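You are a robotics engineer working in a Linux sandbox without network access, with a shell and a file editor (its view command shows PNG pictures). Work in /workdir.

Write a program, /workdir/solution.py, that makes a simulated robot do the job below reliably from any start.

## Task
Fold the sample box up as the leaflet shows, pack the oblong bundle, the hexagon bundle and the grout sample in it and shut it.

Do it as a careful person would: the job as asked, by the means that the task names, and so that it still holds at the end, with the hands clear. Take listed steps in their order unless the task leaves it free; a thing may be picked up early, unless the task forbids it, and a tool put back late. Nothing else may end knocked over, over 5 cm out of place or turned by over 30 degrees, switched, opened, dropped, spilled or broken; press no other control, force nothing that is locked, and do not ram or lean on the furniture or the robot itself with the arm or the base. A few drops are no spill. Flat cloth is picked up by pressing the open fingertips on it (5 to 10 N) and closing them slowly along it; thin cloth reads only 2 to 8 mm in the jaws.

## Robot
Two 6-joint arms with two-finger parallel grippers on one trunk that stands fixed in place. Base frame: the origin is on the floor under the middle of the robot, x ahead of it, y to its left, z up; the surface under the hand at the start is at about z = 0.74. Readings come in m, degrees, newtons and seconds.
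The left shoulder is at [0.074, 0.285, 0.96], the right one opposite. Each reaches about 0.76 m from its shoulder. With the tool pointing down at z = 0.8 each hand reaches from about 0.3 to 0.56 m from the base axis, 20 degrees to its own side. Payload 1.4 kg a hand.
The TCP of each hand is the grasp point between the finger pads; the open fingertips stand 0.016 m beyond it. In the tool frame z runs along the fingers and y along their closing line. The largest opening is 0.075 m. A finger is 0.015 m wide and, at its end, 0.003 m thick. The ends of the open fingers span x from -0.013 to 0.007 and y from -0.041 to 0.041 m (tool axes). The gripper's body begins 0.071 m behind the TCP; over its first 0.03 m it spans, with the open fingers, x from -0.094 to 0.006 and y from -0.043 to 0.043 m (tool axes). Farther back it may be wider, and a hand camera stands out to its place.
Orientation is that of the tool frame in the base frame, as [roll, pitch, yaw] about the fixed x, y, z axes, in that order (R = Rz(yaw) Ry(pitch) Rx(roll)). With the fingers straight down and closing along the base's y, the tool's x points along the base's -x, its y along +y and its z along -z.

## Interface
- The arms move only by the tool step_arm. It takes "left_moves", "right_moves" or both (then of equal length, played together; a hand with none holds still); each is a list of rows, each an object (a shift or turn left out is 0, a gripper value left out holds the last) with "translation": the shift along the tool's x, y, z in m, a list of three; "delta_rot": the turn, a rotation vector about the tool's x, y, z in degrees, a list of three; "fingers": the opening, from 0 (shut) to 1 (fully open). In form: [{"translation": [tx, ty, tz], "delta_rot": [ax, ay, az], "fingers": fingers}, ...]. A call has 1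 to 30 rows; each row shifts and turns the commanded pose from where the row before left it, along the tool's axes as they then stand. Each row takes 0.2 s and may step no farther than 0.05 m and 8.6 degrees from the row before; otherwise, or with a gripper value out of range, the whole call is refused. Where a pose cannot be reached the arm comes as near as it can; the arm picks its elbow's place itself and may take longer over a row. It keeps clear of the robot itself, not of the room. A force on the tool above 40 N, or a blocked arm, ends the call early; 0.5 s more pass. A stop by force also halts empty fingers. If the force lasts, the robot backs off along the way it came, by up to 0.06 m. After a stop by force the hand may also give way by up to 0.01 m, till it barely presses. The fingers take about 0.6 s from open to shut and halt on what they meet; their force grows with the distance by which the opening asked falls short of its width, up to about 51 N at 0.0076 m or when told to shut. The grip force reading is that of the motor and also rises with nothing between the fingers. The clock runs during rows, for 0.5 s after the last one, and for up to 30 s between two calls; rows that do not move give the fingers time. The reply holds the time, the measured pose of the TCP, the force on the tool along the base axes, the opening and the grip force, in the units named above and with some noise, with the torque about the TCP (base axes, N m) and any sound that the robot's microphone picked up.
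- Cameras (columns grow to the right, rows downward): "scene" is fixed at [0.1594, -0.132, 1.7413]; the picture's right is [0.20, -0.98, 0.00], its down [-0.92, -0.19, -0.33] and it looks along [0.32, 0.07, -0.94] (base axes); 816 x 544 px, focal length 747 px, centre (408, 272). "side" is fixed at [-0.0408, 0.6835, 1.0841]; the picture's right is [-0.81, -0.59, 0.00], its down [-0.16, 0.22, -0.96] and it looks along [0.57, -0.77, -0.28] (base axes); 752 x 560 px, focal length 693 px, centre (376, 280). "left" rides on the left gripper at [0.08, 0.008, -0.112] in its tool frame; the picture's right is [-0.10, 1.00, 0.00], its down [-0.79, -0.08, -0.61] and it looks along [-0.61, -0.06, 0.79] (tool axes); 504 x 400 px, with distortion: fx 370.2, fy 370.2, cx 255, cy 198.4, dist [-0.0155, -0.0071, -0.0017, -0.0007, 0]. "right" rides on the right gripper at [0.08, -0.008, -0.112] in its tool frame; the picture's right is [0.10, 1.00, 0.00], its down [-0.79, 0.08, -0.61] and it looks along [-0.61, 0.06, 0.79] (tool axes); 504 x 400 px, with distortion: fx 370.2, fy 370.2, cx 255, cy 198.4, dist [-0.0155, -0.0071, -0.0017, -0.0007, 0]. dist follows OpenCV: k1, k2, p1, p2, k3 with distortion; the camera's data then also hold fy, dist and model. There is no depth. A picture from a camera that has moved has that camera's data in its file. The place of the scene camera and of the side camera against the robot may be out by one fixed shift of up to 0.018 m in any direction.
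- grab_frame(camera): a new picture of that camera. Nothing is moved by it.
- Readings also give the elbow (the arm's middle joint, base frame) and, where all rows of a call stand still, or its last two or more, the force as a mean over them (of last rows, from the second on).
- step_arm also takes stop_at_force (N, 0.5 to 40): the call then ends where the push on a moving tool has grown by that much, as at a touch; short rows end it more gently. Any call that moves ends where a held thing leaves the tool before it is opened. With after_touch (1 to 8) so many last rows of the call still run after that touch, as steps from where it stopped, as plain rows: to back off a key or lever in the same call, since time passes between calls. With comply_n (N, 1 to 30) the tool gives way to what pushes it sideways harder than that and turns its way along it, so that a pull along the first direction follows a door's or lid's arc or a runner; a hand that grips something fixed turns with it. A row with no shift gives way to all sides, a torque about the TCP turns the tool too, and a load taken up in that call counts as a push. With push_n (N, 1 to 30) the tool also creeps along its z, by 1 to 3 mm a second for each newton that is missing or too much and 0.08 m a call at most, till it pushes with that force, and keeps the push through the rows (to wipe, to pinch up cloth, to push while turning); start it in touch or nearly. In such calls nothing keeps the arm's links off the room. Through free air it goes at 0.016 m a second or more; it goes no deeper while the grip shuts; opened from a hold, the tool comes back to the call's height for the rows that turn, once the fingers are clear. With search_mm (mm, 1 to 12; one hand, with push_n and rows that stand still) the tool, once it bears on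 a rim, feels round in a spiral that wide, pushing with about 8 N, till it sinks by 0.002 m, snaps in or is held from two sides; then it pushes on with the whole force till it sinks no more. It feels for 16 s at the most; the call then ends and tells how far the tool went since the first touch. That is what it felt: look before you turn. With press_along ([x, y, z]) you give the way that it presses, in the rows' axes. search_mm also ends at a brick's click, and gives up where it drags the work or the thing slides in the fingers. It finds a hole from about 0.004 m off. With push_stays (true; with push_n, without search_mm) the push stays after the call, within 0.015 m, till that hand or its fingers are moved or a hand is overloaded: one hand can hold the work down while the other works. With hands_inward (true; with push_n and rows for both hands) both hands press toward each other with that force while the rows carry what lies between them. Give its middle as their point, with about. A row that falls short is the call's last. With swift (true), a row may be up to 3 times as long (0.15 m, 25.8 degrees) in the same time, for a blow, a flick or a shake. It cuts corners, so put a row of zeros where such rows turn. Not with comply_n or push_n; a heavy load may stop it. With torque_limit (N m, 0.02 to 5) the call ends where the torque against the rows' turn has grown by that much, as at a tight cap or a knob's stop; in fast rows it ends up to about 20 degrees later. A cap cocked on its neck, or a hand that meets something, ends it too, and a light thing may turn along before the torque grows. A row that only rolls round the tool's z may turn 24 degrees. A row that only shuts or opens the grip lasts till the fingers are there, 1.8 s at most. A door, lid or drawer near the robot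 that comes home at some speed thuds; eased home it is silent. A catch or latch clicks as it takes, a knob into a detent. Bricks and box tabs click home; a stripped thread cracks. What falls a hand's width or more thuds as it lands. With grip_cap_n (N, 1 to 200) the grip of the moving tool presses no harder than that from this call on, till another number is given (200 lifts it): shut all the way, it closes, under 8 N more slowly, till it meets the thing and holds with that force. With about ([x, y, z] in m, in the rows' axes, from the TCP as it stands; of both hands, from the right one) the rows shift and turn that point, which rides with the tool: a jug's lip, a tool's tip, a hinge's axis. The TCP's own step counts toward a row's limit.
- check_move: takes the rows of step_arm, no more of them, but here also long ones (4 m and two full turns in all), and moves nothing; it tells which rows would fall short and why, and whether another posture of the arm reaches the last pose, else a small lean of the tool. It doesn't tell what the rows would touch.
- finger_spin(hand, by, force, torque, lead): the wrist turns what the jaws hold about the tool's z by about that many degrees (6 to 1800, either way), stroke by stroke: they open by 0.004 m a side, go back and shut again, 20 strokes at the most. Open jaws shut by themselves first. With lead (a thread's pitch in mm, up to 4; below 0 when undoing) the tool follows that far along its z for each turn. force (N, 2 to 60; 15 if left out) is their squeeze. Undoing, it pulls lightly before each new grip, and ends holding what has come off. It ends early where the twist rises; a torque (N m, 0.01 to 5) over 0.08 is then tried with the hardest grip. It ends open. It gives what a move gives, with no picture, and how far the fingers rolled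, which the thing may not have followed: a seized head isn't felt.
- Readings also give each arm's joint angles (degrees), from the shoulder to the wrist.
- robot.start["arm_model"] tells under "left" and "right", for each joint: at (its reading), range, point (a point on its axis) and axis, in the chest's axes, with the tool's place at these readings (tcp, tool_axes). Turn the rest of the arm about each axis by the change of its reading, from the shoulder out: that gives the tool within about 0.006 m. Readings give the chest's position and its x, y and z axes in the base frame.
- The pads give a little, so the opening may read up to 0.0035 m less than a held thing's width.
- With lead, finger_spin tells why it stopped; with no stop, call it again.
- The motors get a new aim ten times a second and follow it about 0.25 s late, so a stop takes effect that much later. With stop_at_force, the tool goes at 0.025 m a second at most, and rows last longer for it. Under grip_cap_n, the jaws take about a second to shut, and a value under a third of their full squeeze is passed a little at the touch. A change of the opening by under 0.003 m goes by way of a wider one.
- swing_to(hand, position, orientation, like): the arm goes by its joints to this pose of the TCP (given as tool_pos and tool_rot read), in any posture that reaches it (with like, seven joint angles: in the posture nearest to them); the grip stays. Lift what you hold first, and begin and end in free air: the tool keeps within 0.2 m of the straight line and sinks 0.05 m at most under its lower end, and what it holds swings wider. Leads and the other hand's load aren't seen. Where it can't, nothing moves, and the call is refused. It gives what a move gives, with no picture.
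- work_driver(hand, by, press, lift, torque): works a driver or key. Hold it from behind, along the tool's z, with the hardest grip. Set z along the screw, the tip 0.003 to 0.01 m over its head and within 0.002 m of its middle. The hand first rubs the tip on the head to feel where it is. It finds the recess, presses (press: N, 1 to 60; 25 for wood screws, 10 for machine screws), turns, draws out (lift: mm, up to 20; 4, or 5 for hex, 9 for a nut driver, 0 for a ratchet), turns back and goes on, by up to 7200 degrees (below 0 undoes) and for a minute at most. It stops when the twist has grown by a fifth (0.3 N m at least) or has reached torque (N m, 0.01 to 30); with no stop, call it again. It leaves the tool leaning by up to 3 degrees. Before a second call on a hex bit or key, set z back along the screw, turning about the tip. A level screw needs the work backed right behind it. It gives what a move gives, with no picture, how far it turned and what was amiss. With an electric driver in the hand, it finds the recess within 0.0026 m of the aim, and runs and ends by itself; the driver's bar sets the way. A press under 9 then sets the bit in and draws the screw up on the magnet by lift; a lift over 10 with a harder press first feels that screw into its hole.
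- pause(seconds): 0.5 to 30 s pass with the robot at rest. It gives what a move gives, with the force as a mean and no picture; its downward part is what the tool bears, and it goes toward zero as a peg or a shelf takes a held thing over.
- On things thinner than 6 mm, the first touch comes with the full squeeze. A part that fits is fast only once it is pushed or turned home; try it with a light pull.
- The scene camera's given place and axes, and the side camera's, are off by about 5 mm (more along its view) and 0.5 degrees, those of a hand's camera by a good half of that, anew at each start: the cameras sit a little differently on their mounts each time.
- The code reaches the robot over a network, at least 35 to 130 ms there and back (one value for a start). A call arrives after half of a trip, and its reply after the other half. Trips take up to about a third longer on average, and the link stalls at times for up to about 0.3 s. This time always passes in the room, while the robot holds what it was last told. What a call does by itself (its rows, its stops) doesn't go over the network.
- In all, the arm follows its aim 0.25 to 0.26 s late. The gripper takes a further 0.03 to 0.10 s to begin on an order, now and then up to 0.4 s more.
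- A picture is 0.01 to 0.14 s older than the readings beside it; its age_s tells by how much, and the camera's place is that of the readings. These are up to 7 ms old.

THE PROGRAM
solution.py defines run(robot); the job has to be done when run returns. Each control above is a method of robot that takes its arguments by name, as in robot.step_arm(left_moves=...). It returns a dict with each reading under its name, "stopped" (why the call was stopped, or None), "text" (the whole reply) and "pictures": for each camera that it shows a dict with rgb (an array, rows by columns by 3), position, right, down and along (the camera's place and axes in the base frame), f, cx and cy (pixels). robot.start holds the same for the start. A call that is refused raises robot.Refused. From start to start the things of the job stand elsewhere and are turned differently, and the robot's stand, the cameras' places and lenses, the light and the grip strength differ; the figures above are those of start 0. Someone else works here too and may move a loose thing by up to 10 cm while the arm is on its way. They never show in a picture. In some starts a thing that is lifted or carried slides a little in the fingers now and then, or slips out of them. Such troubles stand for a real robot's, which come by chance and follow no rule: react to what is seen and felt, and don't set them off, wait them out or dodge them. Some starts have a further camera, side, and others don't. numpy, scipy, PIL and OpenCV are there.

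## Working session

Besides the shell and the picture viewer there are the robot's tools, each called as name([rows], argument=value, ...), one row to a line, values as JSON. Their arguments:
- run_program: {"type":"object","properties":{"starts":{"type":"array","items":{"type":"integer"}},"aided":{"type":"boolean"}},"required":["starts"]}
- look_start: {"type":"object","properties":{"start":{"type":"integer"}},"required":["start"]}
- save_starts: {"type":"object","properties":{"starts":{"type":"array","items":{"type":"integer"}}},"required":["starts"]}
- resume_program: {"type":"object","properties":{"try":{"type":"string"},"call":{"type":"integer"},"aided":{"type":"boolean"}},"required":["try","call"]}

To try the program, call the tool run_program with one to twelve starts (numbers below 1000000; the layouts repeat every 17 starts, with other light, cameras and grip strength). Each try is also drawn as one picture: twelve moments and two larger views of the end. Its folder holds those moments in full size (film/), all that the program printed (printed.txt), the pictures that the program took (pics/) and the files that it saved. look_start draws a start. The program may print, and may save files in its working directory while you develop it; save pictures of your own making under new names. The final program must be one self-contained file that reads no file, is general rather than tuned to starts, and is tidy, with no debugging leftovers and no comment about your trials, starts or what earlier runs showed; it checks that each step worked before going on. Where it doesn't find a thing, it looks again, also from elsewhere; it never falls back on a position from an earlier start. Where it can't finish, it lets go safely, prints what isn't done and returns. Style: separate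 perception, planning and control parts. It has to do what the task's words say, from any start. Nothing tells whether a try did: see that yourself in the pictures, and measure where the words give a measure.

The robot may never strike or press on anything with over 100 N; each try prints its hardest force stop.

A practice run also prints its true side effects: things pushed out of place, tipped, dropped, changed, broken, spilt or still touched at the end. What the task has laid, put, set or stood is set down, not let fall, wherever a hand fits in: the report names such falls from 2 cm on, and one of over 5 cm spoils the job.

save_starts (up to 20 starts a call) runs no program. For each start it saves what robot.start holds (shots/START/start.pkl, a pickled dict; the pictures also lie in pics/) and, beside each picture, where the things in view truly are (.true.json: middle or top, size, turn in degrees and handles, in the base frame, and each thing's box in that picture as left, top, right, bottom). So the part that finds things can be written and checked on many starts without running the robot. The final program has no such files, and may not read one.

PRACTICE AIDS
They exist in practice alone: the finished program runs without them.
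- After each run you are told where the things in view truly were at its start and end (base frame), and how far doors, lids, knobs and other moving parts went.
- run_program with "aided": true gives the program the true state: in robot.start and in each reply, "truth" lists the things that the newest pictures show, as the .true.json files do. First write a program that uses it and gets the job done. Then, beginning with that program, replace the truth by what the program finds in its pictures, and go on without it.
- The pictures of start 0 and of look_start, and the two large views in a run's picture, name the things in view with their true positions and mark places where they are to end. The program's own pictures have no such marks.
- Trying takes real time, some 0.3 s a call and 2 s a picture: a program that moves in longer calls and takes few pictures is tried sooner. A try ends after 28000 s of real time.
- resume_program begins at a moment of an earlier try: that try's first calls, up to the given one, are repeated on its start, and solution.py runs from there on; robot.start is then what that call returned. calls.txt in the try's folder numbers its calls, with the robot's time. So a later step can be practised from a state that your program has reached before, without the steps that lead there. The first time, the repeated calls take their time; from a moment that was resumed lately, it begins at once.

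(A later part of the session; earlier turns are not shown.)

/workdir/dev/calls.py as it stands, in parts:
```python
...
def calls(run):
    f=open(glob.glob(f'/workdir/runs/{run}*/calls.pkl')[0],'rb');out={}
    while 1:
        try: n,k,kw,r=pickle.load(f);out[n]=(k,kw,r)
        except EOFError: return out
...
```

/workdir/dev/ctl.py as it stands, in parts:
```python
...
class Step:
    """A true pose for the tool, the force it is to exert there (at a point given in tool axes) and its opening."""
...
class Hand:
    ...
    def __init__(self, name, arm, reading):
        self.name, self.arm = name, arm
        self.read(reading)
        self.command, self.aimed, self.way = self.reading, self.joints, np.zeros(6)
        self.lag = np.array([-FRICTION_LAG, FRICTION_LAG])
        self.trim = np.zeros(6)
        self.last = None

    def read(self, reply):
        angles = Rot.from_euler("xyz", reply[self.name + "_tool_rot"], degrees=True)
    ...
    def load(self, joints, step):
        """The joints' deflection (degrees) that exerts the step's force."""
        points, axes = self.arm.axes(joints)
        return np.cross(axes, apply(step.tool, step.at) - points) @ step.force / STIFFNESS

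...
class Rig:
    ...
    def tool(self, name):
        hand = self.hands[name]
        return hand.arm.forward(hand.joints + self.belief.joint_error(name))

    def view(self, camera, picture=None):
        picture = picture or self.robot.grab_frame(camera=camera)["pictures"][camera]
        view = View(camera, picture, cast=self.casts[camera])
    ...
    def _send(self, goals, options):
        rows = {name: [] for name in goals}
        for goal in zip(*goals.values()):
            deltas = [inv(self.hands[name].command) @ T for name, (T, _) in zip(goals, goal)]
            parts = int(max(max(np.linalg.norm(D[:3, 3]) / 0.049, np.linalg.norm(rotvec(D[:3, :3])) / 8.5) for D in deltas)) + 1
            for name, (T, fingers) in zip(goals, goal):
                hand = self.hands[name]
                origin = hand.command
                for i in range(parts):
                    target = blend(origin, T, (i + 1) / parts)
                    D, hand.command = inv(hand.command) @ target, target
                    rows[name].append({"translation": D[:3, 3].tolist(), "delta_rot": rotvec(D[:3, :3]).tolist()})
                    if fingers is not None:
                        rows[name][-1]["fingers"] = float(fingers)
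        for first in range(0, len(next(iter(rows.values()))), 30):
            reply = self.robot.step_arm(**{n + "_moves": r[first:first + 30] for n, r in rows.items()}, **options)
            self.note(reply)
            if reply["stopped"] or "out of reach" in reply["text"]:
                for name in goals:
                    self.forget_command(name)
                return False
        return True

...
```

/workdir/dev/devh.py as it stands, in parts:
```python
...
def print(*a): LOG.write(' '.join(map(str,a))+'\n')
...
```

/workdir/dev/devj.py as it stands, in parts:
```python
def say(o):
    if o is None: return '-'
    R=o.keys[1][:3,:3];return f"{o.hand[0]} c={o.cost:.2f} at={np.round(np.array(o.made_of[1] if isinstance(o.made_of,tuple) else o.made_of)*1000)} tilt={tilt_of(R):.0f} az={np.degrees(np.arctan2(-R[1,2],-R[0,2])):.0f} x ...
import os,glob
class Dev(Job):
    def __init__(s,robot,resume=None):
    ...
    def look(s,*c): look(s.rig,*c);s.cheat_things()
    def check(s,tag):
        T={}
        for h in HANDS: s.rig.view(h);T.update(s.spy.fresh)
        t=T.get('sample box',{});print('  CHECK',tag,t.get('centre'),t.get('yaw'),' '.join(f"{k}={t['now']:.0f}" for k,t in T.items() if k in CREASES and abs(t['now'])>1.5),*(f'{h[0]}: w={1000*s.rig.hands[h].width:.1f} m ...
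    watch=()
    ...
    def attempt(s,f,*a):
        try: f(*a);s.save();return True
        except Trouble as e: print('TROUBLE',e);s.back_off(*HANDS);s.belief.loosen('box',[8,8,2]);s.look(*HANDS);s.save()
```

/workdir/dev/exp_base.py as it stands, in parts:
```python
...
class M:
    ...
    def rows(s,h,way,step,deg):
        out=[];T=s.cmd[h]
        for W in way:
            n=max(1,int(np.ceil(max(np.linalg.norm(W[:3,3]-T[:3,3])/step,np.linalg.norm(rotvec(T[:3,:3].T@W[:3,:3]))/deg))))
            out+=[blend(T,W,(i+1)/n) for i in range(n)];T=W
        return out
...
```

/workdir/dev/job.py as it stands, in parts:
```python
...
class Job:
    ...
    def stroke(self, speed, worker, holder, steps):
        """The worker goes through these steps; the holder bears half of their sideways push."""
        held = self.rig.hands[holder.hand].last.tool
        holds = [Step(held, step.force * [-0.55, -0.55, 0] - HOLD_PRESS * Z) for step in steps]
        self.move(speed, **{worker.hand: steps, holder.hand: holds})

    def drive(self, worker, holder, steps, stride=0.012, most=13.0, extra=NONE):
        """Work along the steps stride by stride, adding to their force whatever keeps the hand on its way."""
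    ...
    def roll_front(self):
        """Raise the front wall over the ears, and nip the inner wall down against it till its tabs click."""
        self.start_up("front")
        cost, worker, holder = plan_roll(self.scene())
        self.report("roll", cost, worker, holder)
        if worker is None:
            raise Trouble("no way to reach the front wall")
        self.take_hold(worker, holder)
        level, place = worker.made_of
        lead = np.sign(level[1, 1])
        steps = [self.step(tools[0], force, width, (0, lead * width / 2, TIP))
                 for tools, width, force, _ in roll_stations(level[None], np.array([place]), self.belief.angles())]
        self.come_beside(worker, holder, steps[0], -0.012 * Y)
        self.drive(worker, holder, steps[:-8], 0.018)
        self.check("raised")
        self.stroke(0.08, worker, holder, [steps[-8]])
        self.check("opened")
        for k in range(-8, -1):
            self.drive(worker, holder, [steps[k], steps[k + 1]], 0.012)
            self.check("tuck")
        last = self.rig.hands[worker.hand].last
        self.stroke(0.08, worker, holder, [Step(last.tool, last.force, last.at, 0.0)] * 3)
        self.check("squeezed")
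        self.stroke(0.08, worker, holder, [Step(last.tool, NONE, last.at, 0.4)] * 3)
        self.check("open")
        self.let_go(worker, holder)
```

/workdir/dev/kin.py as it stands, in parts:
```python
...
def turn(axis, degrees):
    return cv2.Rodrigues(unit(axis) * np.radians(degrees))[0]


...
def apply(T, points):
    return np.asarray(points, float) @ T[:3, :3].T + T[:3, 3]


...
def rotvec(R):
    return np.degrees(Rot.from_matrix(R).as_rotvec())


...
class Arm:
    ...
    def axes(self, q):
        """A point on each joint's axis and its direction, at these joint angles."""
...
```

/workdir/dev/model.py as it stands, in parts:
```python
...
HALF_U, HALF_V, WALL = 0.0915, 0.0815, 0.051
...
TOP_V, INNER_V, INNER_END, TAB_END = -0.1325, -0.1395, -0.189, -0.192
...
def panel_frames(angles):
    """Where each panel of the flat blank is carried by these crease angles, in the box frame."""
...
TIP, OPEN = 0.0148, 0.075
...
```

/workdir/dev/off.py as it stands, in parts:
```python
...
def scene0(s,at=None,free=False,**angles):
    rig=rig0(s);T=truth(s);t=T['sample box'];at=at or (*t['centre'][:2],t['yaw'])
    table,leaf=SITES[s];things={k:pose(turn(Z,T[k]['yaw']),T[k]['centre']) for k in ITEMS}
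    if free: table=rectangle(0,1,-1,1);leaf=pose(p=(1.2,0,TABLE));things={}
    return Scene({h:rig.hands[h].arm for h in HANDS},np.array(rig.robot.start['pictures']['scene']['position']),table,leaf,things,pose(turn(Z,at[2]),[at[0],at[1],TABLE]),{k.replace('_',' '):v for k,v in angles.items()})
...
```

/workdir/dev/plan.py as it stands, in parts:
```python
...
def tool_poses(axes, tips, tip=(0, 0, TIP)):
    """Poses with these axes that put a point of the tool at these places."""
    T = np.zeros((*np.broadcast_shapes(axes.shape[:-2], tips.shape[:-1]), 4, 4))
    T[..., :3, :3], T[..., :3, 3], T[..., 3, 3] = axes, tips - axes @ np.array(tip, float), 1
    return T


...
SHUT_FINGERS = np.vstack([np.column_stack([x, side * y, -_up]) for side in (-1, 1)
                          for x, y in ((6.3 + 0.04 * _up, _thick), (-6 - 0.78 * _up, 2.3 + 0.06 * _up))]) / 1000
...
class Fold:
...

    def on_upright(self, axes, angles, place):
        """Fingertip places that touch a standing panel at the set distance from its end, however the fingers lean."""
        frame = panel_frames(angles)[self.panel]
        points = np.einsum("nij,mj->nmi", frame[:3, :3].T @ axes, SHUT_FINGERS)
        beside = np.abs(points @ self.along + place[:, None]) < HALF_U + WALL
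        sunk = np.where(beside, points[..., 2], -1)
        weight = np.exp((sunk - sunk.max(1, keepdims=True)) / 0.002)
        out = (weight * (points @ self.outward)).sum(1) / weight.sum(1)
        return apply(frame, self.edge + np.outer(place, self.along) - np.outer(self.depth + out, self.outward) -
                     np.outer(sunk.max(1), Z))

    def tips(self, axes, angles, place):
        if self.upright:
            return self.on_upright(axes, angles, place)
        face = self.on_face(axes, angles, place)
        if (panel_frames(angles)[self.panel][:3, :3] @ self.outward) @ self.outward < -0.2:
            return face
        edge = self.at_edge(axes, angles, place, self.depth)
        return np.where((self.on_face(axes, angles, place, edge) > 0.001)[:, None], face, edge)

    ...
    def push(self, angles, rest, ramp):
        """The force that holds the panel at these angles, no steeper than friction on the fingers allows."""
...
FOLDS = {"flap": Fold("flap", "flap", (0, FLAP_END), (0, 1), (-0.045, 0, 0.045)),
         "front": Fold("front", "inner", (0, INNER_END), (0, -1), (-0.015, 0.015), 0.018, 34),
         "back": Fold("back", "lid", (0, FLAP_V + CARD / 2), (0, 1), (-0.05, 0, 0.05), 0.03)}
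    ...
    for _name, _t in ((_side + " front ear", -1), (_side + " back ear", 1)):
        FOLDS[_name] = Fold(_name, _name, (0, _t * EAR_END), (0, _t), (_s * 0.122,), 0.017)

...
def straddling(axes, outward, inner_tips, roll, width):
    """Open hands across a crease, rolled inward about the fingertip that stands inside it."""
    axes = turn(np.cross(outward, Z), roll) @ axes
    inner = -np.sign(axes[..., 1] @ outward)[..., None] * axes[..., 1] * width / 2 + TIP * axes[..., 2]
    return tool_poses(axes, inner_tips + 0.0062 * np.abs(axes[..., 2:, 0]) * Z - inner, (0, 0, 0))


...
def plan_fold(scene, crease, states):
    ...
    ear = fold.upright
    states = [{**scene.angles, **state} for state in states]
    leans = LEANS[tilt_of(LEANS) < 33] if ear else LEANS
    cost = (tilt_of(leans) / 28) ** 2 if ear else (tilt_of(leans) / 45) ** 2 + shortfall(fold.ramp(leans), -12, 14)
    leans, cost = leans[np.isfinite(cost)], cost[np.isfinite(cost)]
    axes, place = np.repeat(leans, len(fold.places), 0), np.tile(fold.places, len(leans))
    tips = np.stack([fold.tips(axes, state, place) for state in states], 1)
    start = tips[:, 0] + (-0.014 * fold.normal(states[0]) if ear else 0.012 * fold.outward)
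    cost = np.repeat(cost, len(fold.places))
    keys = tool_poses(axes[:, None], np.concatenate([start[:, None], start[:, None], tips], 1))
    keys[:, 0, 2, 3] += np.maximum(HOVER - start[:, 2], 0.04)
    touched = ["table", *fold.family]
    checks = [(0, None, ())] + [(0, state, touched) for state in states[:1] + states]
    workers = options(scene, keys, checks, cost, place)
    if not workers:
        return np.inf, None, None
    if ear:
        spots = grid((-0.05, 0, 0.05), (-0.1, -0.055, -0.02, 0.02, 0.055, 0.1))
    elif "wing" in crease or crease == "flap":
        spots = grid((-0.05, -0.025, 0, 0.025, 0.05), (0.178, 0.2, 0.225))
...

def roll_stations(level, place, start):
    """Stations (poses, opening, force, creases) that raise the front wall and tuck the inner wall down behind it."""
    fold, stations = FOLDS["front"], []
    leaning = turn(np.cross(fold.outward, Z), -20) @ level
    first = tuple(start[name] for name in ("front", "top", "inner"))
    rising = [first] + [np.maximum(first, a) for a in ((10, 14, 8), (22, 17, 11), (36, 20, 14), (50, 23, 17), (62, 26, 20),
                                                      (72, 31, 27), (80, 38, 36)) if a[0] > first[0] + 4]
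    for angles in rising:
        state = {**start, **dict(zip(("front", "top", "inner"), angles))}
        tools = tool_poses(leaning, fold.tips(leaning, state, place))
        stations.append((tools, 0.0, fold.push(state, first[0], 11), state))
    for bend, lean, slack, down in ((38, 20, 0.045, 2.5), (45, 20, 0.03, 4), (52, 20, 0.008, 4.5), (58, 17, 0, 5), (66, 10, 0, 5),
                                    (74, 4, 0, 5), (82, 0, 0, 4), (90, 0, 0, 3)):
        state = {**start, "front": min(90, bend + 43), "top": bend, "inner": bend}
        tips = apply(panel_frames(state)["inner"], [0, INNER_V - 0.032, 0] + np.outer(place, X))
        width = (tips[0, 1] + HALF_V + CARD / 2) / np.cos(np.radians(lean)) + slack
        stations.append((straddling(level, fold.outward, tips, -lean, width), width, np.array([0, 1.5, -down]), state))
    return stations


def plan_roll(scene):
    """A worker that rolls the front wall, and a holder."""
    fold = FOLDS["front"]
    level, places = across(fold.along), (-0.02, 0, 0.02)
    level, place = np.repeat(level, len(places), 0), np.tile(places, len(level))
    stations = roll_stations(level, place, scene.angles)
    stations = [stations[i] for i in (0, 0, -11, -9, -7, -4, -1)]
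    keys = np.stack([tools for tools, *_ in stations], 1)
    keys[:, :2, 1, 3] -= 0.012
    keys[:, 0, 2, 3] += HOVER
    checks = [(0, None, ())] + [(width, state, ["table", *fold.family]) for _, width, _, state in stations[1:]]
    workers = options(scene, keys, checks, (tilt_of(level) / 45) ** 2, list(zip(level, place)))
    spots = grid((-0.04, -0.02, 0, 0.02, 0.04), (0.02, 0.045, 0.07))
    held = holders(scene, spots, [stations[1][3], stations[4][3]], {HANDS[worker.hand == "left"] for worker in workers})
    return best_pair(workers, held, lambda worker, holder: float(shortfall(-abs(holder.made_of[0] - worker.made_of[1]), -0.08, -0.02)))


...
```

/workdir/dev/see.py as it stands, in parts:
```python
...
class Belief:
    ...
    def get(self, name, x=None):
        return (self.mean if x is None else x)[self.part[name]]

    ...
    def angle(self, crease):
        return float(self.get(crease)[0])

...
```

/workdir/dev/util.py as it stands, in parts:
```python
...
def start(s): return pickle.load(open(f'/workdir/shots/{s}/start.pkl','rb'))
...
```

```bash
cd /workdir; cut -c1-200 runs/022_start0/log.txt | head -30; cat runs/022_start0/printed.txt | head; head -50 runs/022_start0/calls.txt | tr '\n' ';' | cut -c1-1500; echo; head -50 runs/021_start0/calls.txt | tr '\n' ';' | cut -c1-1500
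```

```text
PLAN near front ear 0.60 r c=0.00 at=-122.0 tilt=0 az=-180 x=135 | l c=0.00 at=[-50. 100.   3.] tilt=0 az=-180 x=180
103 LOOK right NO [418.7   0.7  28.9] ([0.427, 0.0], 30.0, 0) near=16/16 far=81
104 LOOK left ok [418.7   1.2  28.9] ([0.427, 0.0], 30.0, 0) near=16/16 far=81
  >> 107 stopped in row 6 (right hand): the force on the tool passed its limit at 42 N (the readings are from after the stop); the commanded pose is now the measured one ['stopped in row 6 (right hand
TROUBLE a move was stopped
109 LOOK left NO [418.7   1.2  28.9] ([0.427, -0.001], 30.0, 0) near=16/16 far=81
110 LOOK right ok [430.    5.   31.4] ([0.427, -0.001], 30.0, 0) near=16/16 far=81
CKPT 110
PLAN far front ear 2.52 r c=1.83 at=122.0 tilt=32 az=-158 x=96 | l c=0.24 at=[50. 55.  3.] tilt=12 az=120 x=-179
112 LOOK right ok [431.1   5.4  30.9] ([0.427, -0.001], 30.0, 0) near=16/16
113 LOOK left ok [428.3   7.2  31.4] ([0.427, -0.001], 30.0, 0) near=16/16
  CHECK outside [0.43, -0.001, 0.741] 32.0 near=16 l: w=0.0 miss=[-1.1 -4.1  5.8] Fz=8.7 r: w=0.3 miss=[-29.4  -1.2 -79.1] Fz=18.3
   121 12/142 at 150 -115 5 FF [-0.   0.1  0.4] miss -28 -0 -54 w0 | 0 0
   123 12/142 at 150 -114 4 FF [ 1.6  0.9 -5.8] miss -28 -1 -53 w0 | 0 0
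   125 12/142 at 149 -114 3 FF [  3.2   1.5 -11.8] miss -27 -1 -52 w0 | 0 0
TROUBLE the card does not give
128 LOOK left ok [427.7   7.1  32.7] ([0.43, -0.001], 32.0, 0) near=16/16
129 LOOK right ok [430.    8.3  32.9] ([0.43, -0.001], 32.0, 0) near=16/16
CKPT 129
PLAN near back ear inf - | -
TROUBLE no way to reach the near back ear
131 LOOK left ok [429.9   9.   32.9] ([0.43, -0.001], 32.0, 0) near=16/16
132 LOOK right ok [429.7   8.5  32.8] ([0.43, -0.001], 32.0, 0) near=16/16
CKPT 132
PLAN far back ear 1.75 l c=1.22 at=122.0 tilt=16 az=158 x=158 | r c=0.08 at=[-50.  55.   3.] tilt=12 az=180 x=-61
135 LOOK left ok [429.4   8.8  32.9] ([0.43, -0.001], 32.0, 0) near=16/16
136 LOOK right ok [429.1   6.9  33.2] ([0.43, -0.001], 32.0, 0) near=16/16
  CHECK outside [0.43, -0.001, 0.741] 32.0 near=16 l: w=0.0 miss=[  0.8  -2.8 -59.7] Fz=34.0 r: w=0.2 miss=[-2.6 -0.3  0.2] Fz=12.3
   144 12/142 at 124 114 -1 FF [ 0.  -0.   0.2] miss -2 9 -47 w0 | -0 -0
TROUBLE the card does not give
1 10.3 s step_arm;2 10.3 s grab_frame;3 11.8 s grab_frame;4 14.6 s step_arm;5 14.7 s grab_frame;6 17.0 s step_arm;7 17.7 s step_arm;8 18.5 s step_arm;9 19.3 s step_arm;10 21.5 s step_arm;11 21.6 s grab_frame;12 21.7 s grab_frame;13 23.5 s step_arm;14 23.5 s grab_frame;15 23.6 s grab_frame;16 25.9 s step_arm;17 26.0 s grab_frame;18 26.1 s grab_frame;19 29.7 s pause;20 29.7 s grab_frame;21 29.8 s grab_frame;22 32.2 s step_arm;23 32.3 s grab_frame;24 33.5 s grab_frame;25 41.0 s step_arm;26 41.1 s grab_frame;27 42.6 s grab_frame;28 45.1 s step_arm;29 46.7 s step_arm;30 48.0 s step_arm;31 49.1 s step_arm;32 49.2 s grab_frame;33 49.3 s grab_frame;34 50.1 s step_arm;35 51.1 s step_arm;36 51.9 s step_arm;37 52.7 s step_arm;38 53.5 s step_arm;39 54.3 s step_arm;40 55.0 s step_arm;41 55.8 s step_arm;42 56.6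 s step_arm;43 57.4 s step_arm;44 58.3 s step_arm;45 59.1 s step_arm;46 59.1 s grab_frame;47 59.2 s grab_frame;48 68.9 s pause;49 71.3 s step_arm;50 73.3 s step_arm;

1 10.3 s step_arm;2 10.4 s grab_frame;3 11.8 s grab_frame;4 14.6 s step_arm;5 14.7 s grab_frame;6 17.0 s step_arm;7 17.8 s step_arm;8 18.6 s step_arm;9 19.4 s step_arm;10 21.6 s step_arm;11 21.6 s grab_frame;12 21.7 s grab_frame;13 23.6 s step_arm;14 23.6 s grab_frame;15 23.7 s grab_frame;16 25.3 s step_arm;17 25.4 s grab_frame;18 25.5 s grab_frame;19 29.1 s pause;20 29.2 s grab_frame;21 29.3 s grab_frame;22 31.7 s step_arm;23 31.8 s grab_frame;24 32.9 s grab_frame;25 40.4 s step_arm;26 40.5 s grab_frame;27 42.0 s grab_frame;28 44.5 s step_arm;29 46.1 s step_arm;30 47.5 s step_arm;31 48.7 s step_arm;32 48.8 s grab_frame;33 48.9 s grab_frame;34 49.7 s step_arm;35 50.8 s step_arm;36 51.6 s step_arm;37 52.4 s step_arm;38 53.2 s step_arm;39 54.0 s step_arm;40 54.8 s step_arm;41 55.6 s step_arm;42 56.4 s step_arm;43 57.1 s step_arm;44 57.9 s step_arm;45 58.7 s step_arm;46 58.8 s grab_frame;47 58.9 s grab_frame;48 68.5 s pause;49 71.0 s step_arm;50 73.0 s step_arm;
```

```bash
cd /workdir; python3 - <<'E'
import pickle
f=open('runs/021_start0/calls.pkl','rb')
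try:
  while 1:
    n,k,kw,r=pickle.load(f)
    if 9<=n<=22: print(n,k,{a:(len(b) if isinstance(b,list) else b) for a,b in kw.items()},r['time_s'],r['stopped'],r.get('sound'))
except EOFError: pass
E
paste <(head -101 runs/021_start0/calls.txt|cut -d' ' -f1,2) <(head -101 runs/022_start0/calls.txt|cut -d' ' -f2) | awk '{d=$3-$2; if (d-p>0.15||p-d>0.15) print $1,$2,$3; p=d}'; ls runs/022_start0 runs/022_start0/pics | head -40 | tr '\n' ' '
```

```text
9 step_arm {'left_moves': 1} 19.4 None None
10 step_arm {'left_moves': 8} 21.6 None None
13 step_arm {'left_moves': 6, 'grip_cap_n': 12} 23.6 None None
16 step_arm {'left_moves': 5} 25.3 None None
19 pause {'seconds': 3} 29.1 None None
22 step_arm {'left_moves': 9, 'grip_cap_n': 200} 31.7 None None
16 25.3 25.9
64 92.5 93.2
runs/022_start0: calls.pkl calls.txt ck110.pkl ck129.pkl ck132.pkl ck148.pkl film film.png log.txt o103_right.jpg o104_left.jpg o109_left.jpg o110_right.jpg o112_right.jpg o113_left.jpg o128_left.jpg o129_right.jpg o131_left.jpg o132_right.jpg o135_left.jpg o136_right.jpg o147_left.jpg o148_right.jpg pics printed.txt solution.py v103_right.pkl v104_left.pkl v109_left.pkl v110_right.pkl v112_right.pkl v113_left.pkl v128_left.pkl v129_right.pkl v131_left.pkl v132_right.pkl v135_left.pkl v136_right.pkl v147_left.pkl 
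```

```bash
cd /workdir; python3 - <<'E'
s=open('dev/ctl.py').read()
s=s.replace('''                hand = self.hands[name]
                origin = hand.command
''','''                hand = self.hands[name]
                origin = hand.command
                if fingers is not None and (abs(fingers - hand.asked) * OPEN > 0.0031 or fingers in (0, 1)):
                    hand.asked = float(np.clip(0 if fingers < 0.042 else 1 if fingers > 0.958 else fingers, 0, 1))
''').replace('''                    rows[name].append({"translation": D[:3, 3].tolist(), "delta_rot": rotvec(D[:3, :3]).tolist()})
                    if fingers is not None:
                        rows[name][-1]["fingers"] = float(fingers)
''','''                    rows[name].append({"translation": D[:3, 3].tolist(), "delta_rot": rotvec(D[:3, :3]).tolist(),
                                       "fingers": hand.asked})
''').replace('''        self.last = None

    def read''','''        self.last, self.asked = None, 1.0

    def read''')
s=s.replace("float(np.clip(0 if fingers < 0.042 else 1 if fingers > 0.958 else fingers, 0, 1))","float(0 if fingers < 0.042 else 1 if fingers > 0.958 else fingers)")
open('dev/ctl.py','w').write(s)

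s=open('dev/plan.py').read()
a=s.index("    def on_upright(");b=s.index("    def tips(")
s=s[:a]+'''    def on_upright(self, axes, angles, place):
        """Fingertip places that touch a standing panel near its end, however the fingers lean, and how high they touch."""
        frame = panel_frames(angles)[self.panel]
        points = np.einsum("nij,mj->nmi", frame[:3, :3].T @ axes, SHUT_FINGERS)
        height = np.abs(points @ self.along + place[:, None]) - HALF_U
        sunk = np.where(height < WALL, points[..., 2], -1)
        weight = np.exp((sunk - sunk.max(1, keepdims=True)) / 0.0012)
        out, height = ((weight * value).sum(1) / weight.sum(1) for value in (points @ self.outward, height))
        return apply(frame, self.edge + np.outer(place, self.along) - np.outer(self.depth + out, self.outward) -
                     np.outer(sunk.max(1), Z)), height

'''+s[b:]
s=s.replace("return self.on_upright(axes, angles, place)\n","return self.on_upright(axes, angles, place)[0]\n")
s=s.replace("(0, _t), (_s * 0.122,), 0.017)","(0, _t), (_s * 0.108, _s * 0.122), 0.014)")
s=s.replace('''    cost = np.repeat(cost, len(fold.places))
    keys = tool_poses(axes[:, None], np.concatenate([start''','''    cost = np.repeat(cost, len(fold.places))
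    if ear:
        cost += sum(share * (fold.on_upright(axes, state, place)[1] / 0.04) ** 2 for state, share in zip(states, (1, 0.6, 0, 0.2, 0.2)))
    keys = tool_poses(axes[:, None], np.concatenate([start''')
s=s.replace('(-0.015, 0.015), 0.018, 34)','(-0.015, 0.015), 0.012, 34)')
a=s.index("def roll_stations(");b=s.index("def plan_roll(")
s=s[:a]+'''CHAIN = ("front", "top", "inner")
RISING = ((10, 14, 8), (22, 17, 11), (36, 20, 14), (50, 24, 18), (61, 31, 25), (68, 40, 34))
TUCKING = (((68, 40, 34), 20, 0.028), ((68, 49, 43), 20, 0.02), ((69, 56, 50), 20, 0.008), ((79, 54, 48), 20, 0.002),
           ((88, 55, 50), 18, 0), ((89, 62, 58), 14, 0), ((90, 70, 68), 9, 0), ((90, 78, 76), 4, 0), ((90, 85, 84), 0, 0),
           ((90, 90, 90), 0, 0))


def roll_stations(level, place, start):
    """Stations (poses, opening, force, creases) that raise the front wall and tuck the inner wall down behind it."""
    fold, stations = FOLDS["front"], []
    leaning = turn(np.cross(fold.outward, Z), -20) @ level
    first = [start[name] for name in CHAIN]
    for angles in [first] + [np.maximum(first, a) for a in RISING if a[0] > first[0] + 4]:
        state = {**start, **dict(zip(CHAIN, angles))}
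        tools = tool_poses(leaning, fold.tips(leaning, state, place))
        stations.append((tools, 0.0, fold.push(state, first[0], 11), state))
    for (angles, lean, slack), reach in zip(TUCKING, np.linspace(0.037, 0.031, len(TUCKING))):
        state = {**start, **dict(zip(CHAIN, angles))}
        frames, closing = panel_frames(state), turn(X, lean) @ Y
        tips = apply(frames["inner"], [0, INNER_V - reach, 0] + np.outer(place, X))
        from_knee, normal = tips[0] - apply(frames["front"], [0, TOP_V, 0]), frames["front"][:3, 2]
        width = max(from_knee @ closing, from_knee @ normal / (closing @ normal)) + slack
        force = np.array([0, 1.2, -2.5 if slack > 0.025 else -3.5])
        stations.append((straddling(level, fold.outward, tips, -lean, width), width, force, state))
    return stations


'''+s[b:]
s=s.replace("for i in (0, 0, -11, -9, -7, -4, -1)]","for i in (0, 0, -13, -11, -10, -6, -1)]")
open('dev/plan.py','w').write(s)

s=open('dev/job.py').read()
a=s.index("        self.drive(worker, holder, steps[:-8], 0.018)");b=s.index("        last = self.rig.hands[worker.hand].last\n        self.stroke(0.08, worker, holder, [Step(last.tool, last.force, last.at, 0.0)]")
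s=s[:a]+'''        rising, tucking = steps[:-len(TUCKING)], steps[-len(TUCKING):]
        last, _ = self.drive(worker, holder, rising, 0.014)
        self.check("raised")
        self.stroke(0.08, worker, holder, [Step(tucking[0].tool, last.force, tucking[0].at, tucking[0].fingers)])
        self.check("opened")
        self.drive(worker, holder, tucking, 0.008, extra=last.force - tucking[0].force)
        self.check("tucked")
'''+s[b:]
open('dev/job.py','w').write(s)
s=open('dev/devj.py').read()
s=s.replace('''    def check(s,tag):
''','''    quiet=('down','nipped','rolled','held','outside')
    def check(s,tag):
        if tag in s.quiet: return
''')
s=s.replace("*(f'{h[0]}: w=","s.rig.heard.replace('None',''),*(f'{h[0]}: w=")
s=s.replace('''f"{k}={t['now']:.0f}" for k,t in T.items()''','''f"{short(k)}={t['now']:.0f}" for k,t in sorted(T.items())''')
s=s.replace("import os,glob","import os,glob\nshort=lambda c:''.join(w[0] for w in c.split()) if ' ' in c else c")
open('dev/devj.py','w').write(s)
E
cat > dev/e13.py <<'E'
def run(robot):
    j=Dev(robot)
    for c in ('near','far'):
        j.attempt(j.fold,c,139,9) or j.attempt(j.fold,c,139,9)
    for c in ('near front ear','far front ear','near back ear','far back ear'):
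        j.watch=(c.split()[0],c) if 'front' in c else ()
        for k in range(2):
            if j.belief.angle(c.split()[0])>60 and j.belief.angle(c)<75: j.attempt(j.fold,c,150,2)
    print('BEFORE ROLL',j.spy.n,{short(k):round(v) for k,v in j.belief.angles().items() if abs(v)>2})
    j.watch=CHAIN+('near','near front ear','far','far front ear')
    if min(j.belief.angle(c) for c in('near front ear','far front ear'))>70:
        j.attempt(j.start_up,'front');j.attempt(j.roll_front)
E
dev/mk.sh e13.py; cat dev/off.py; cat dev/t3.py
```

```text
import sys,glob,pickle;sys.path.insert(0,'/workdir/dev')
from util import *
for f in('kin','model','shape','see','place','plan','ctl'): exec(open(f'/workdir/dev/{f}.py').read())
np.set_printoptions(precision=1,suppress=True,linewidth=200)
class R_:pass
def rig0(s):
    r=R_();r.start=start(s%17);return Rig(r)
def load(run,n,cam='*'):
    f=glob.glob(f'/workdir/runs/{run:03d}_*/v{n:03d}_{cam}.pkl')[0];d=pickle.load(open(f,'rb'));v=d['view']
    G=v['given'];view=View(v['name'],dict(rgb=v['rgb'],right=G[:3,0],down=G[:3,1],along=G[:3,2],position=G[:3,3],f=v['f'],fy=v['focal'][1],cx=v['centre'][0]+.5,cy=v['centre'][1]+.5,dist=v['dist']),v['joints'])
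    return view,d
SITES=pickle.load(open('/workdir/dev/sites.pkl','rb'))
def scene0(s,at=None,free=False,**angles):
    rig=rig0(s);T=truth(s);t=T['sample box'];at=at or (*t['centre'][:2],t['yaw'])
    table,leaf=SITES[s];things={k:pose(turn(Z,T[k]['yaw']),T[k]['centre']) for k in ITEMS}
    if free: table=rectangle(0,1,-1,1);leaf=pose(p=(1.2,0,TABLE));things={}
    return Scene({h:rig.hands[h].arm for h in HANDS},np.array(rig.robot.start['pictures']['scene']['position']),table,leaf,things,pose(turn(Z,at[2]),[at[0],at[1],TABLE]),{k.replace('_',' '):v for k,v in angles.items()})
def say(o):
    if o is None: return '-'
    R=o.keys[1][:3,:3];return f"{o.hand[0]} c={o.cost:.2f} at={np.round(np.array(o.made_of[1] if isinstance(o.made_of,tuple) else o.made_of)*1000)} tilt={tilt_of(R):.0f} az={np.degrees(np.arctan2(-R[1,2],-R[0,2])):.0f} x={np.degrees(np.arctan2(R[1,0],R[0,0])):.0f}"
exec(open('/workdir/dev/off.py').read())
import time
for s in (0,8,11,15,6,9,13):
    sc=scene0(s,near=83,far=83);rig=rig0(s)
    for c in ('near front ear','far front ear','near back ear','far back ear'):
        cost,w,h=plan_fold(sc,c,[{c:x} for x in np.linspace(0,150,5)]);print(s,c,round(cost,2),say(w),say(h))
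print(w.keys[:,:3,3]*1000)
```

```bash
cd /workdir; sed -i 's/for s in (0,8,11,15,6,9,13)/for s in (0,8,3)/; s/^print(w.keys.*//' dev/t3.py; cat >> dev/t3.py <<'E'
sc=scene0(0,near=83,far=83,top=12,inner=4,near_front_ear=90,far_front_ear=90,near_back_ear=90,far_back_ear=90)
cost,w,h=plan_roll(sc);print(cost,say(w),say(h))
for t,wd,f,st in roll_stations(w.made_of[0][None],np.array([0.]),sc.angles):
    l=np.sign(t[0][1,1]);print([round(st[k]) for k in CHAIN],1000*apply(t[0],[0,l*wd/2,TIP]),1000*apply(t[0],[0,-l*wd/2,TIP]),round(wd*1000),f)
E
python3 dev/t3.py
```

```text
0 near front ear 2.34 r c=1.86 at=-108.0 tilt=24 az=-158 x=93 l c=0.07 at=[50. 20.  3.] tilt=12 az=150 x=119
0 far front ear 4.71 r c=3.86 at=122.0 tilt=16 az=-158 x=70 l c=0.07 at=[ 50. 100.   3.] tilt=12 az=150 x=-149
0 near back ear 3.88 l c=3.06 at=-122.0 tilt=8 az=-0 x=46 r c=0.16 at=[ -50. -100.    3.] tilt=12 az=-60 x=-179
0 far back ear 2.62 l c=2.13 at=108.0 tilt=16 az=45 x=178 r c=0.08 at=[ 50. -55.   3.] tilt=12 az=180 x=149
8 near front ear 2.31 r c=1.84 at=-108.0 tilt=24 az=-158 x=93 l c=0.07 at=[50. 20.  3.] tilt=12 az=60 x=91
8 far front ear 4.52 l c=4.18 at=122.0 tilt=32 az=90 x=144 r c=0.12 at=[ -50. -100.    3.] tilt=12 az=-120 x=121
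8 near back ear 4.73 l c=3.90 at=-122.0 tilt=16 az=-45 x=-156 r c=0.07 at=[ -50. -100.    3.] tilt=12 az=-150 x=179
8 far back ear 2.78 l c=2.28 at=108.0 tilt=16 az=23 x=155 r c=0.11 at=[  0. -55.   3.] tilt=12 az=180 x=119
3 near front ear 3.02 r c=2.45 at=-108.0 tilt=24 az=-135 x=-64 l c=0.17 at=[50. 20.  3.] tilt=12 az=30 x=91
3 far front ear 5.6 r c=4.59 at=122.0 tilt=32 az=-112 x=-58 l c=0.17 at=[-50.  55.   3.] tilt=12 az=120 x=-150
3 near back ear 3.92 l c=3.26 at=-122.0 tilt=16 az=-0 x=-133 r c=0.07 at=[ -50. -100.    3.] tilt=12 az=-120 x=-151
3 far back ear 2.78 l c=2.25 at=108.0 tilt=16 az=23 x=-88 r c=0.36 at=[-50.  20.   3.] tilt=12 az=180 x=119Traceback (most recent call last):
  File "/workdir/dev/t3.py", line 9, in <module>
    cost,w,h=plan_roll(sc);print(cost,say(w),say(h))
             ~~~~~~~~~^^^^
  File "<string>", line 398, in plan_roll
  File "<string>", line 377, in roll_stations
KeyError: 'front'
```

```bash
cd /workdir; sed -i 's/near=83,far=83,top=12/near=83,far=83,front=0,top=12/; s/for s in (0,8,3)/for s in ()/' dev/t3.py; python3 dev/t3.py
```

```text
0.9979203135905182 r c=0.37 at=-20.0 tilt=21 az=-110 x=178 l c=0.63 at=[ 0. 70.  3.] tilt=12 az=150 x=-149
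[0, 12, 4] [   7.7 -188.1    6.2] [   7.7 -188.1    6.2] 0 [0. 0. 0.]
[10, 14, 8] [   7.7 -181.6   29.3] [   7.7 -181.6   29.3] 0 [0.  0.6 0.4]
[22, 17, 11] [   7.7 -167.9   53.1] [   7.7 -167.9   53.1] 0 [0.  0.9 0.5]
[36, 20, 14] [   7.7 -145.8   74.4] [   7.7 -145.8   74.4] 0 [0.  1.3 0.5]
[50, 24, 18] [   0.  -118.8   84.9] [   0.  -118.8   84.9] 0 [ 0.   1.8 -0.1]
[61, 31, 25] [  0.  -92.2  88.2] [  0.  -92.2  88.2] 0 [ 0.   2.1 -1.1]
[68, 40, 34] [  0.  -70.7  80.8] [  0.  -70.7  80.8] 0 [ 0.   1.9 -2.5]
[68, 40, 34] [  0.  -70.2  80.1] [   0.  -135.2   56.5] 69 [ 0.   1.2 -2.5]
[68, 49, 43] [  0.  -63.8  69.6] [   0.  -123.2   48. ] 63 [ 0.   1.2 -3.5]
[69, 56, 50] [  0.  -60.4  60.2] [   0.  -107.4   43. ] 50 [ 0.   1.2 -3.5]
[79, 54, 48] [  0.  -51.4  58.3] [  0.  -93.   43.2] 44 [ 0.   1.2 -3.5]
[88, 55, 50] [  0.  -43.9  51.1] [  0.  -84.3  38. ] 42 [ 0.   1.2 -3.5]
[89, 62, 58] [  0.  -46.1  41.6] [  0.  -83.5  32.3] 39 [ 0.   1.2 -3.5]
[90, 70, 68] [  0.  -51.7  32.1] [  0.  -83.   27.2] 32 [ 0.   1.2 -3.5]
[90, 78, 76] [  0.  -59.1  26.3] [  0.  -83.   24.6] 24 [ 0.   1.2 -3.5]
[90, 85, 84] [  0.  -67.   23.1] [  0.  -83.   23.1] 16 [ 0.   1.2 -3.5]
[90, 90, 90] [  0.  -73.   22.3] [  0.  -83.   22.3] 10 [ 0.   1.2 -3.5]
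```

run_program(starts=[0,8], aided=true)

```text
start 0: the program ran to its end; ended at 427 s after 371 calls; force stops 0; side effects: none; picture: runs/023_start0/film.png
truly, at the start (base frame, m): sample box middle [0.415, -0.011, 0.741], turned 27.0 degrees; oblong bundle middle [0.444, -0.365, 0.75], turned -12.0 degrees; sample box inside top [0.415, -0.009, 0.743], turned 27.0 degrees; hexagon bundle middle [0.358, -0.232, 0.75], turned 76.0 degrees; grout sample middle [0.57, -0.247, 0.755], turned -47.0 degrees; sample box left back ear middle [0.263, 0.033, 0.741], turned to 0.0 degrees (shut 90.0, open 0.0); sample box back wall middle [0.368, 0.085, 0.741], turned to -0.0 degrees (shut 90.0, open 0.0); sample box left lid wing middle [0.225, 0.132, 0.741], turned to 0.0 degrees (shut 90.0, open 0.0); sample box left side middle [0.311, -0.063, 0.741], turned to 0.0 degrees (shut 90.0, open 0.0); sample box lid middle [0.322, 0.177, 0.741], turned to -0.0 degrees (shut 90.0, open 0.0); sample box left front ear middle [0.359, -0.159, 0.741], turned to -0.0 degrees (shut 90.0, open 0.0); sample box right back ear middle [0.472, 0.137, 0.741], turned to 0.0 degrees (shut 90.0, open 0.0); sample box lid flap middle [0.278, 0.264, 0.741], turned to 0.0 degrees (shut 90.0, open 0.0); sample box right lid wing middle [0.416, 0.227, 0.741], turned to 0.0 degrees (shut 90.0, open 0.0); sample box front wall middle [0.463, -0.107, 0.741], turned to -0.0 degrees (shut 90.0, open 0.0); sample box right side middle [0.52, 0.042, 0.741], turned to 0.0 degrees (shut 90.0, open 0.0)
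truly, at the end (base frame, m): sample box middle [0.412, -0.006, 0.765], turned 28.0 degrees; oblong bundle middle [0.444, -0.365, 0.75], turned -12.0 degrees; sample box inside top [0.411, -0.005, 0.766], turned 28.0 degrees; hexagon bundle middle [0.358, -0.232, 0.75], turned 76.0 degrees; grout sample middle [0.57, -0.247, 0.755], turned -47.0 degrees; sample box wall top middle [0.448, -0.073, 0.827], turned to 98.1 degrees (shut 90.0, open 0.0); sample box inner wall middle [0.435, -0.05, 0.816], turned to 12.5 degrees (shut 90.0, open 0.0); sample box front wall middle [0.45, -0.077, 0.802], turned to 84.0 degrees (shut 90.0, open 0.0); sample box left front ear middle [0.353, -0.092, 0.8], turned to 155.2 degrees (shut 90.0, open 0.0); sample box left back ear middle [0.304, 0.031, 0.79], turned to 86.6 degrees (shut 90.0, open 0.0); sample box back wall middle [0.362, 0.088, 0.752], turned to 2.8 degrees (shut 90.0, open 0.0); sample box right back ear middle [0.442, 0.104, 0.79], turned to 86.3 degrees (shut 90.0, open 0.0); sample box left side middle [0.319, -0.052, 0.788], turned to 61.8 degrees (shut 90.0, open 0.0); sample box right front ear middle [0.516, -0.005, 0.8], turned to 155.6 degrees (shut 90.0, open 0.0); sample box right side middle [0.502, 0.045, 0.788], turned to 62.6 degrees (shut 90.0, open 0.0); sample box lid middle [0.315, 0.177, 0.747], turned to 2.6 degrees (shut 90.0, open 0.0)
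truly, parts that move: sample box left back ear turns from 90 (shut) to 0 (open) degrees: 0 at the start, -0.1 to 153.9 on the way, 86.6 at the end; sample box back wall turns from 90 (shut) to 0 (open) degrees: -0 at the start, -1.5 to 2.8 on the way, 2.8 at the end; sample box left lid wing turns from 90 (shut) to 0 (open) degrees: 0 at the start, 0 to 0 on the way, 0 at the end; sample box left side turns from 90 (shut) to 0 (open) degrees: 0 at the start, 0 to 134.1 on the way, 61.8 at the end; sample box lid turns from 90 (shut) to 0 (open) degrees: -0 at the start, -0.5 to 2.6 on the way, 2.6 at the end; sample box left front ear turns from 90 (shut) to 0 (open) degrees: -0 at the start, -0.1 to 171.6 on the way, 155.2 at the end; sample box right back ear turns from 90 (shut) to 0 (open) degrees: 0 at the start, -1.8 to 151.7 on the way, 86.3 at the end; sample box lid flap turns from 90 (shut) to 0 (open) degrees: 0 at the start, 0 to 0 on the way, 0 at the end

start 8: the program ran to its end; ended at 363 s after 281 calls; force stops 0; side effects: none; picture: runs/023_start8/film.png
truly, at the start (base frame, m): sample box middle [0.395, 0.108, 0.741], turned 39.0 degrees; oblong bundle middle [0.495, -0.144, 0.75], turned -123.0 degrees; sample box inside top [0.394, 0.11, 0.743], turned 39.0 degrees; hexagon bundle middle [0.321, -0.141, 0.75], turned 14.0 degrees; grout sample middle [0.515, -0.251, 0.755], turned -102.0 degrees; sample box left side middle [0.304, 0.035, 0.741], turned to 0.0 degrees (shut 90.0, open 0.0); sample box left back ear middle [0.237, 0.118, 0.741], turned to 0.0 degrees (shut 90.0, open 0.0); sample box back wall middle [0.328, 0.192, 0.741], turned to -0.0 degrees (shut 90.0, open 0.0); sample box left front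 ear middle [0.371, -0.049, 0.741], turned to -0.0 degrees (shut 90.0, open 0.0); sample box front wall middle [0.462, 0.024, 0.741], turned to -0.0 degrees (shut 90.0, open 0.0); sample box wall top middle [0.48, 0.002, 0.741], turned to -0.0 degrees (shut 90.0, open 0.0); sample box right side middle [0.487, 0.181, 0.741], turned to -0.0 degrees (shut 90.0, open 0.0); sample box left lid wing middle [0.179, 0.208, 0.741], turned to 0.0 degrees (shut 90.0, open 0.0); sample box inner wall middle [0.498, -0.02, 0.741], turned to -0.0 degrees (shut 90.0, open 0.0); sample box lid middle [0.264, 0.272, 0.741], turned to -0.0 degrees (shut 90.0, open 0.0); sample box right back ear middle [0.42, 0.265, 0.741], turned to 0.0 degrees (shut 90.0, open 0.0)
truly, at the end (base frame, m): sample box middle [0.395, 0.107, 0.741], turned 38.0 degrees; oblong bundle middle [0.495, -0.144, 0.75], turned -123.0 degrees; sample box inside top [0.394, 0.108, 0.743], turned 38.0 degrees; hexagon bundle middle [0.321, -0.141, 0.75], turned 14.0 degrees; grout sample middle [0.515, -0.251, 0.755], turned -102.0 degrees; sample box right back ear middle [0.4, 0.21, 0.771], turned to 89.2 degrees (shut 90.0, open 0.0); sample box left side middle [0.318, 0.047, 0.766], turned to 76.6 degrees (shut 90.0, open 0.0); sample box left front ear middle [0.391, 0.0, 0.773], turned to 83.8 degrees (shut 90.0, open 0.0); sample box back wall middle [0.329, 0.191, 0.742], turned to 0.0 degrees (shut 90.0, open 0.0); sample box left back ear middle [0.294, 0.123, 0.773], turned to 96.3 degrees (shut 90.0, open 0.0); sample box right side middle [0.471, 0.165, 0.767], turned to 80.3 degrees (shut 90.0, open 0.0); sample box front wall middle [0.461, 0.022, 0.742], turned to 0.1 degrees (shut 90.0,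 open 0.0); sample box right front ear middle [0.499, 0.083, 0.772], turned to 82.7 degrees (shut 90.0, open 0.0); sample box right lid wing middle [0.349, 0.34, 0.742], turned to 0.0 degrees (shut 90.0, open 0.0); sample box lid middle [0.267, 0.272, 0.742], turned to -0.0 degrees (shut 90.0, open 0.0); sample box wall top middle [0.479, -0.001, 0.742], turned to 0.2 degrees (shut 90.0, open 0.0)
truly, parts that move: sample box left side turns from 90 (shut) to 0 (open) degrees: 0 at the start, 0 to 138.3 on the way, 76.6 at the end; sample box left back ear turns from 90 (shut) to 0 (open) degrees: 0 at the start, -7.7 to 161.9 on the way, 96.3 at the end; sample box back wall turns from 90 (shut) to 0 (open) degrees: -0 at the start, -1.7 to 0.3 on the way, 0 at the end; sample box left front ear turns from 90 (shut) to 0 (open) degrees: -0 at the start, -7.7 to 146.8 on the way, 83.8 at the end; sample box front wall turns from 90 (shut) to 0 (open) degrees: -0 at the start, -0 to 1.4 on the way, 0.1 at the end; sample box wall top turns from 90 (shut) to 0 (open) degrees: -0 at the start, -0 to 0.2 on the way, 0.2 at the end; sample box right side turns from 90 (shut) to 0 (open) degrees: -0 at the start, -0 to 135.1 on the way, 80.3 at the end; sample box left lid wing turns from 90 (shut) to 0 (open) degrees: 0 at the start, 0 to 0 on the way, -0 at the end
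```

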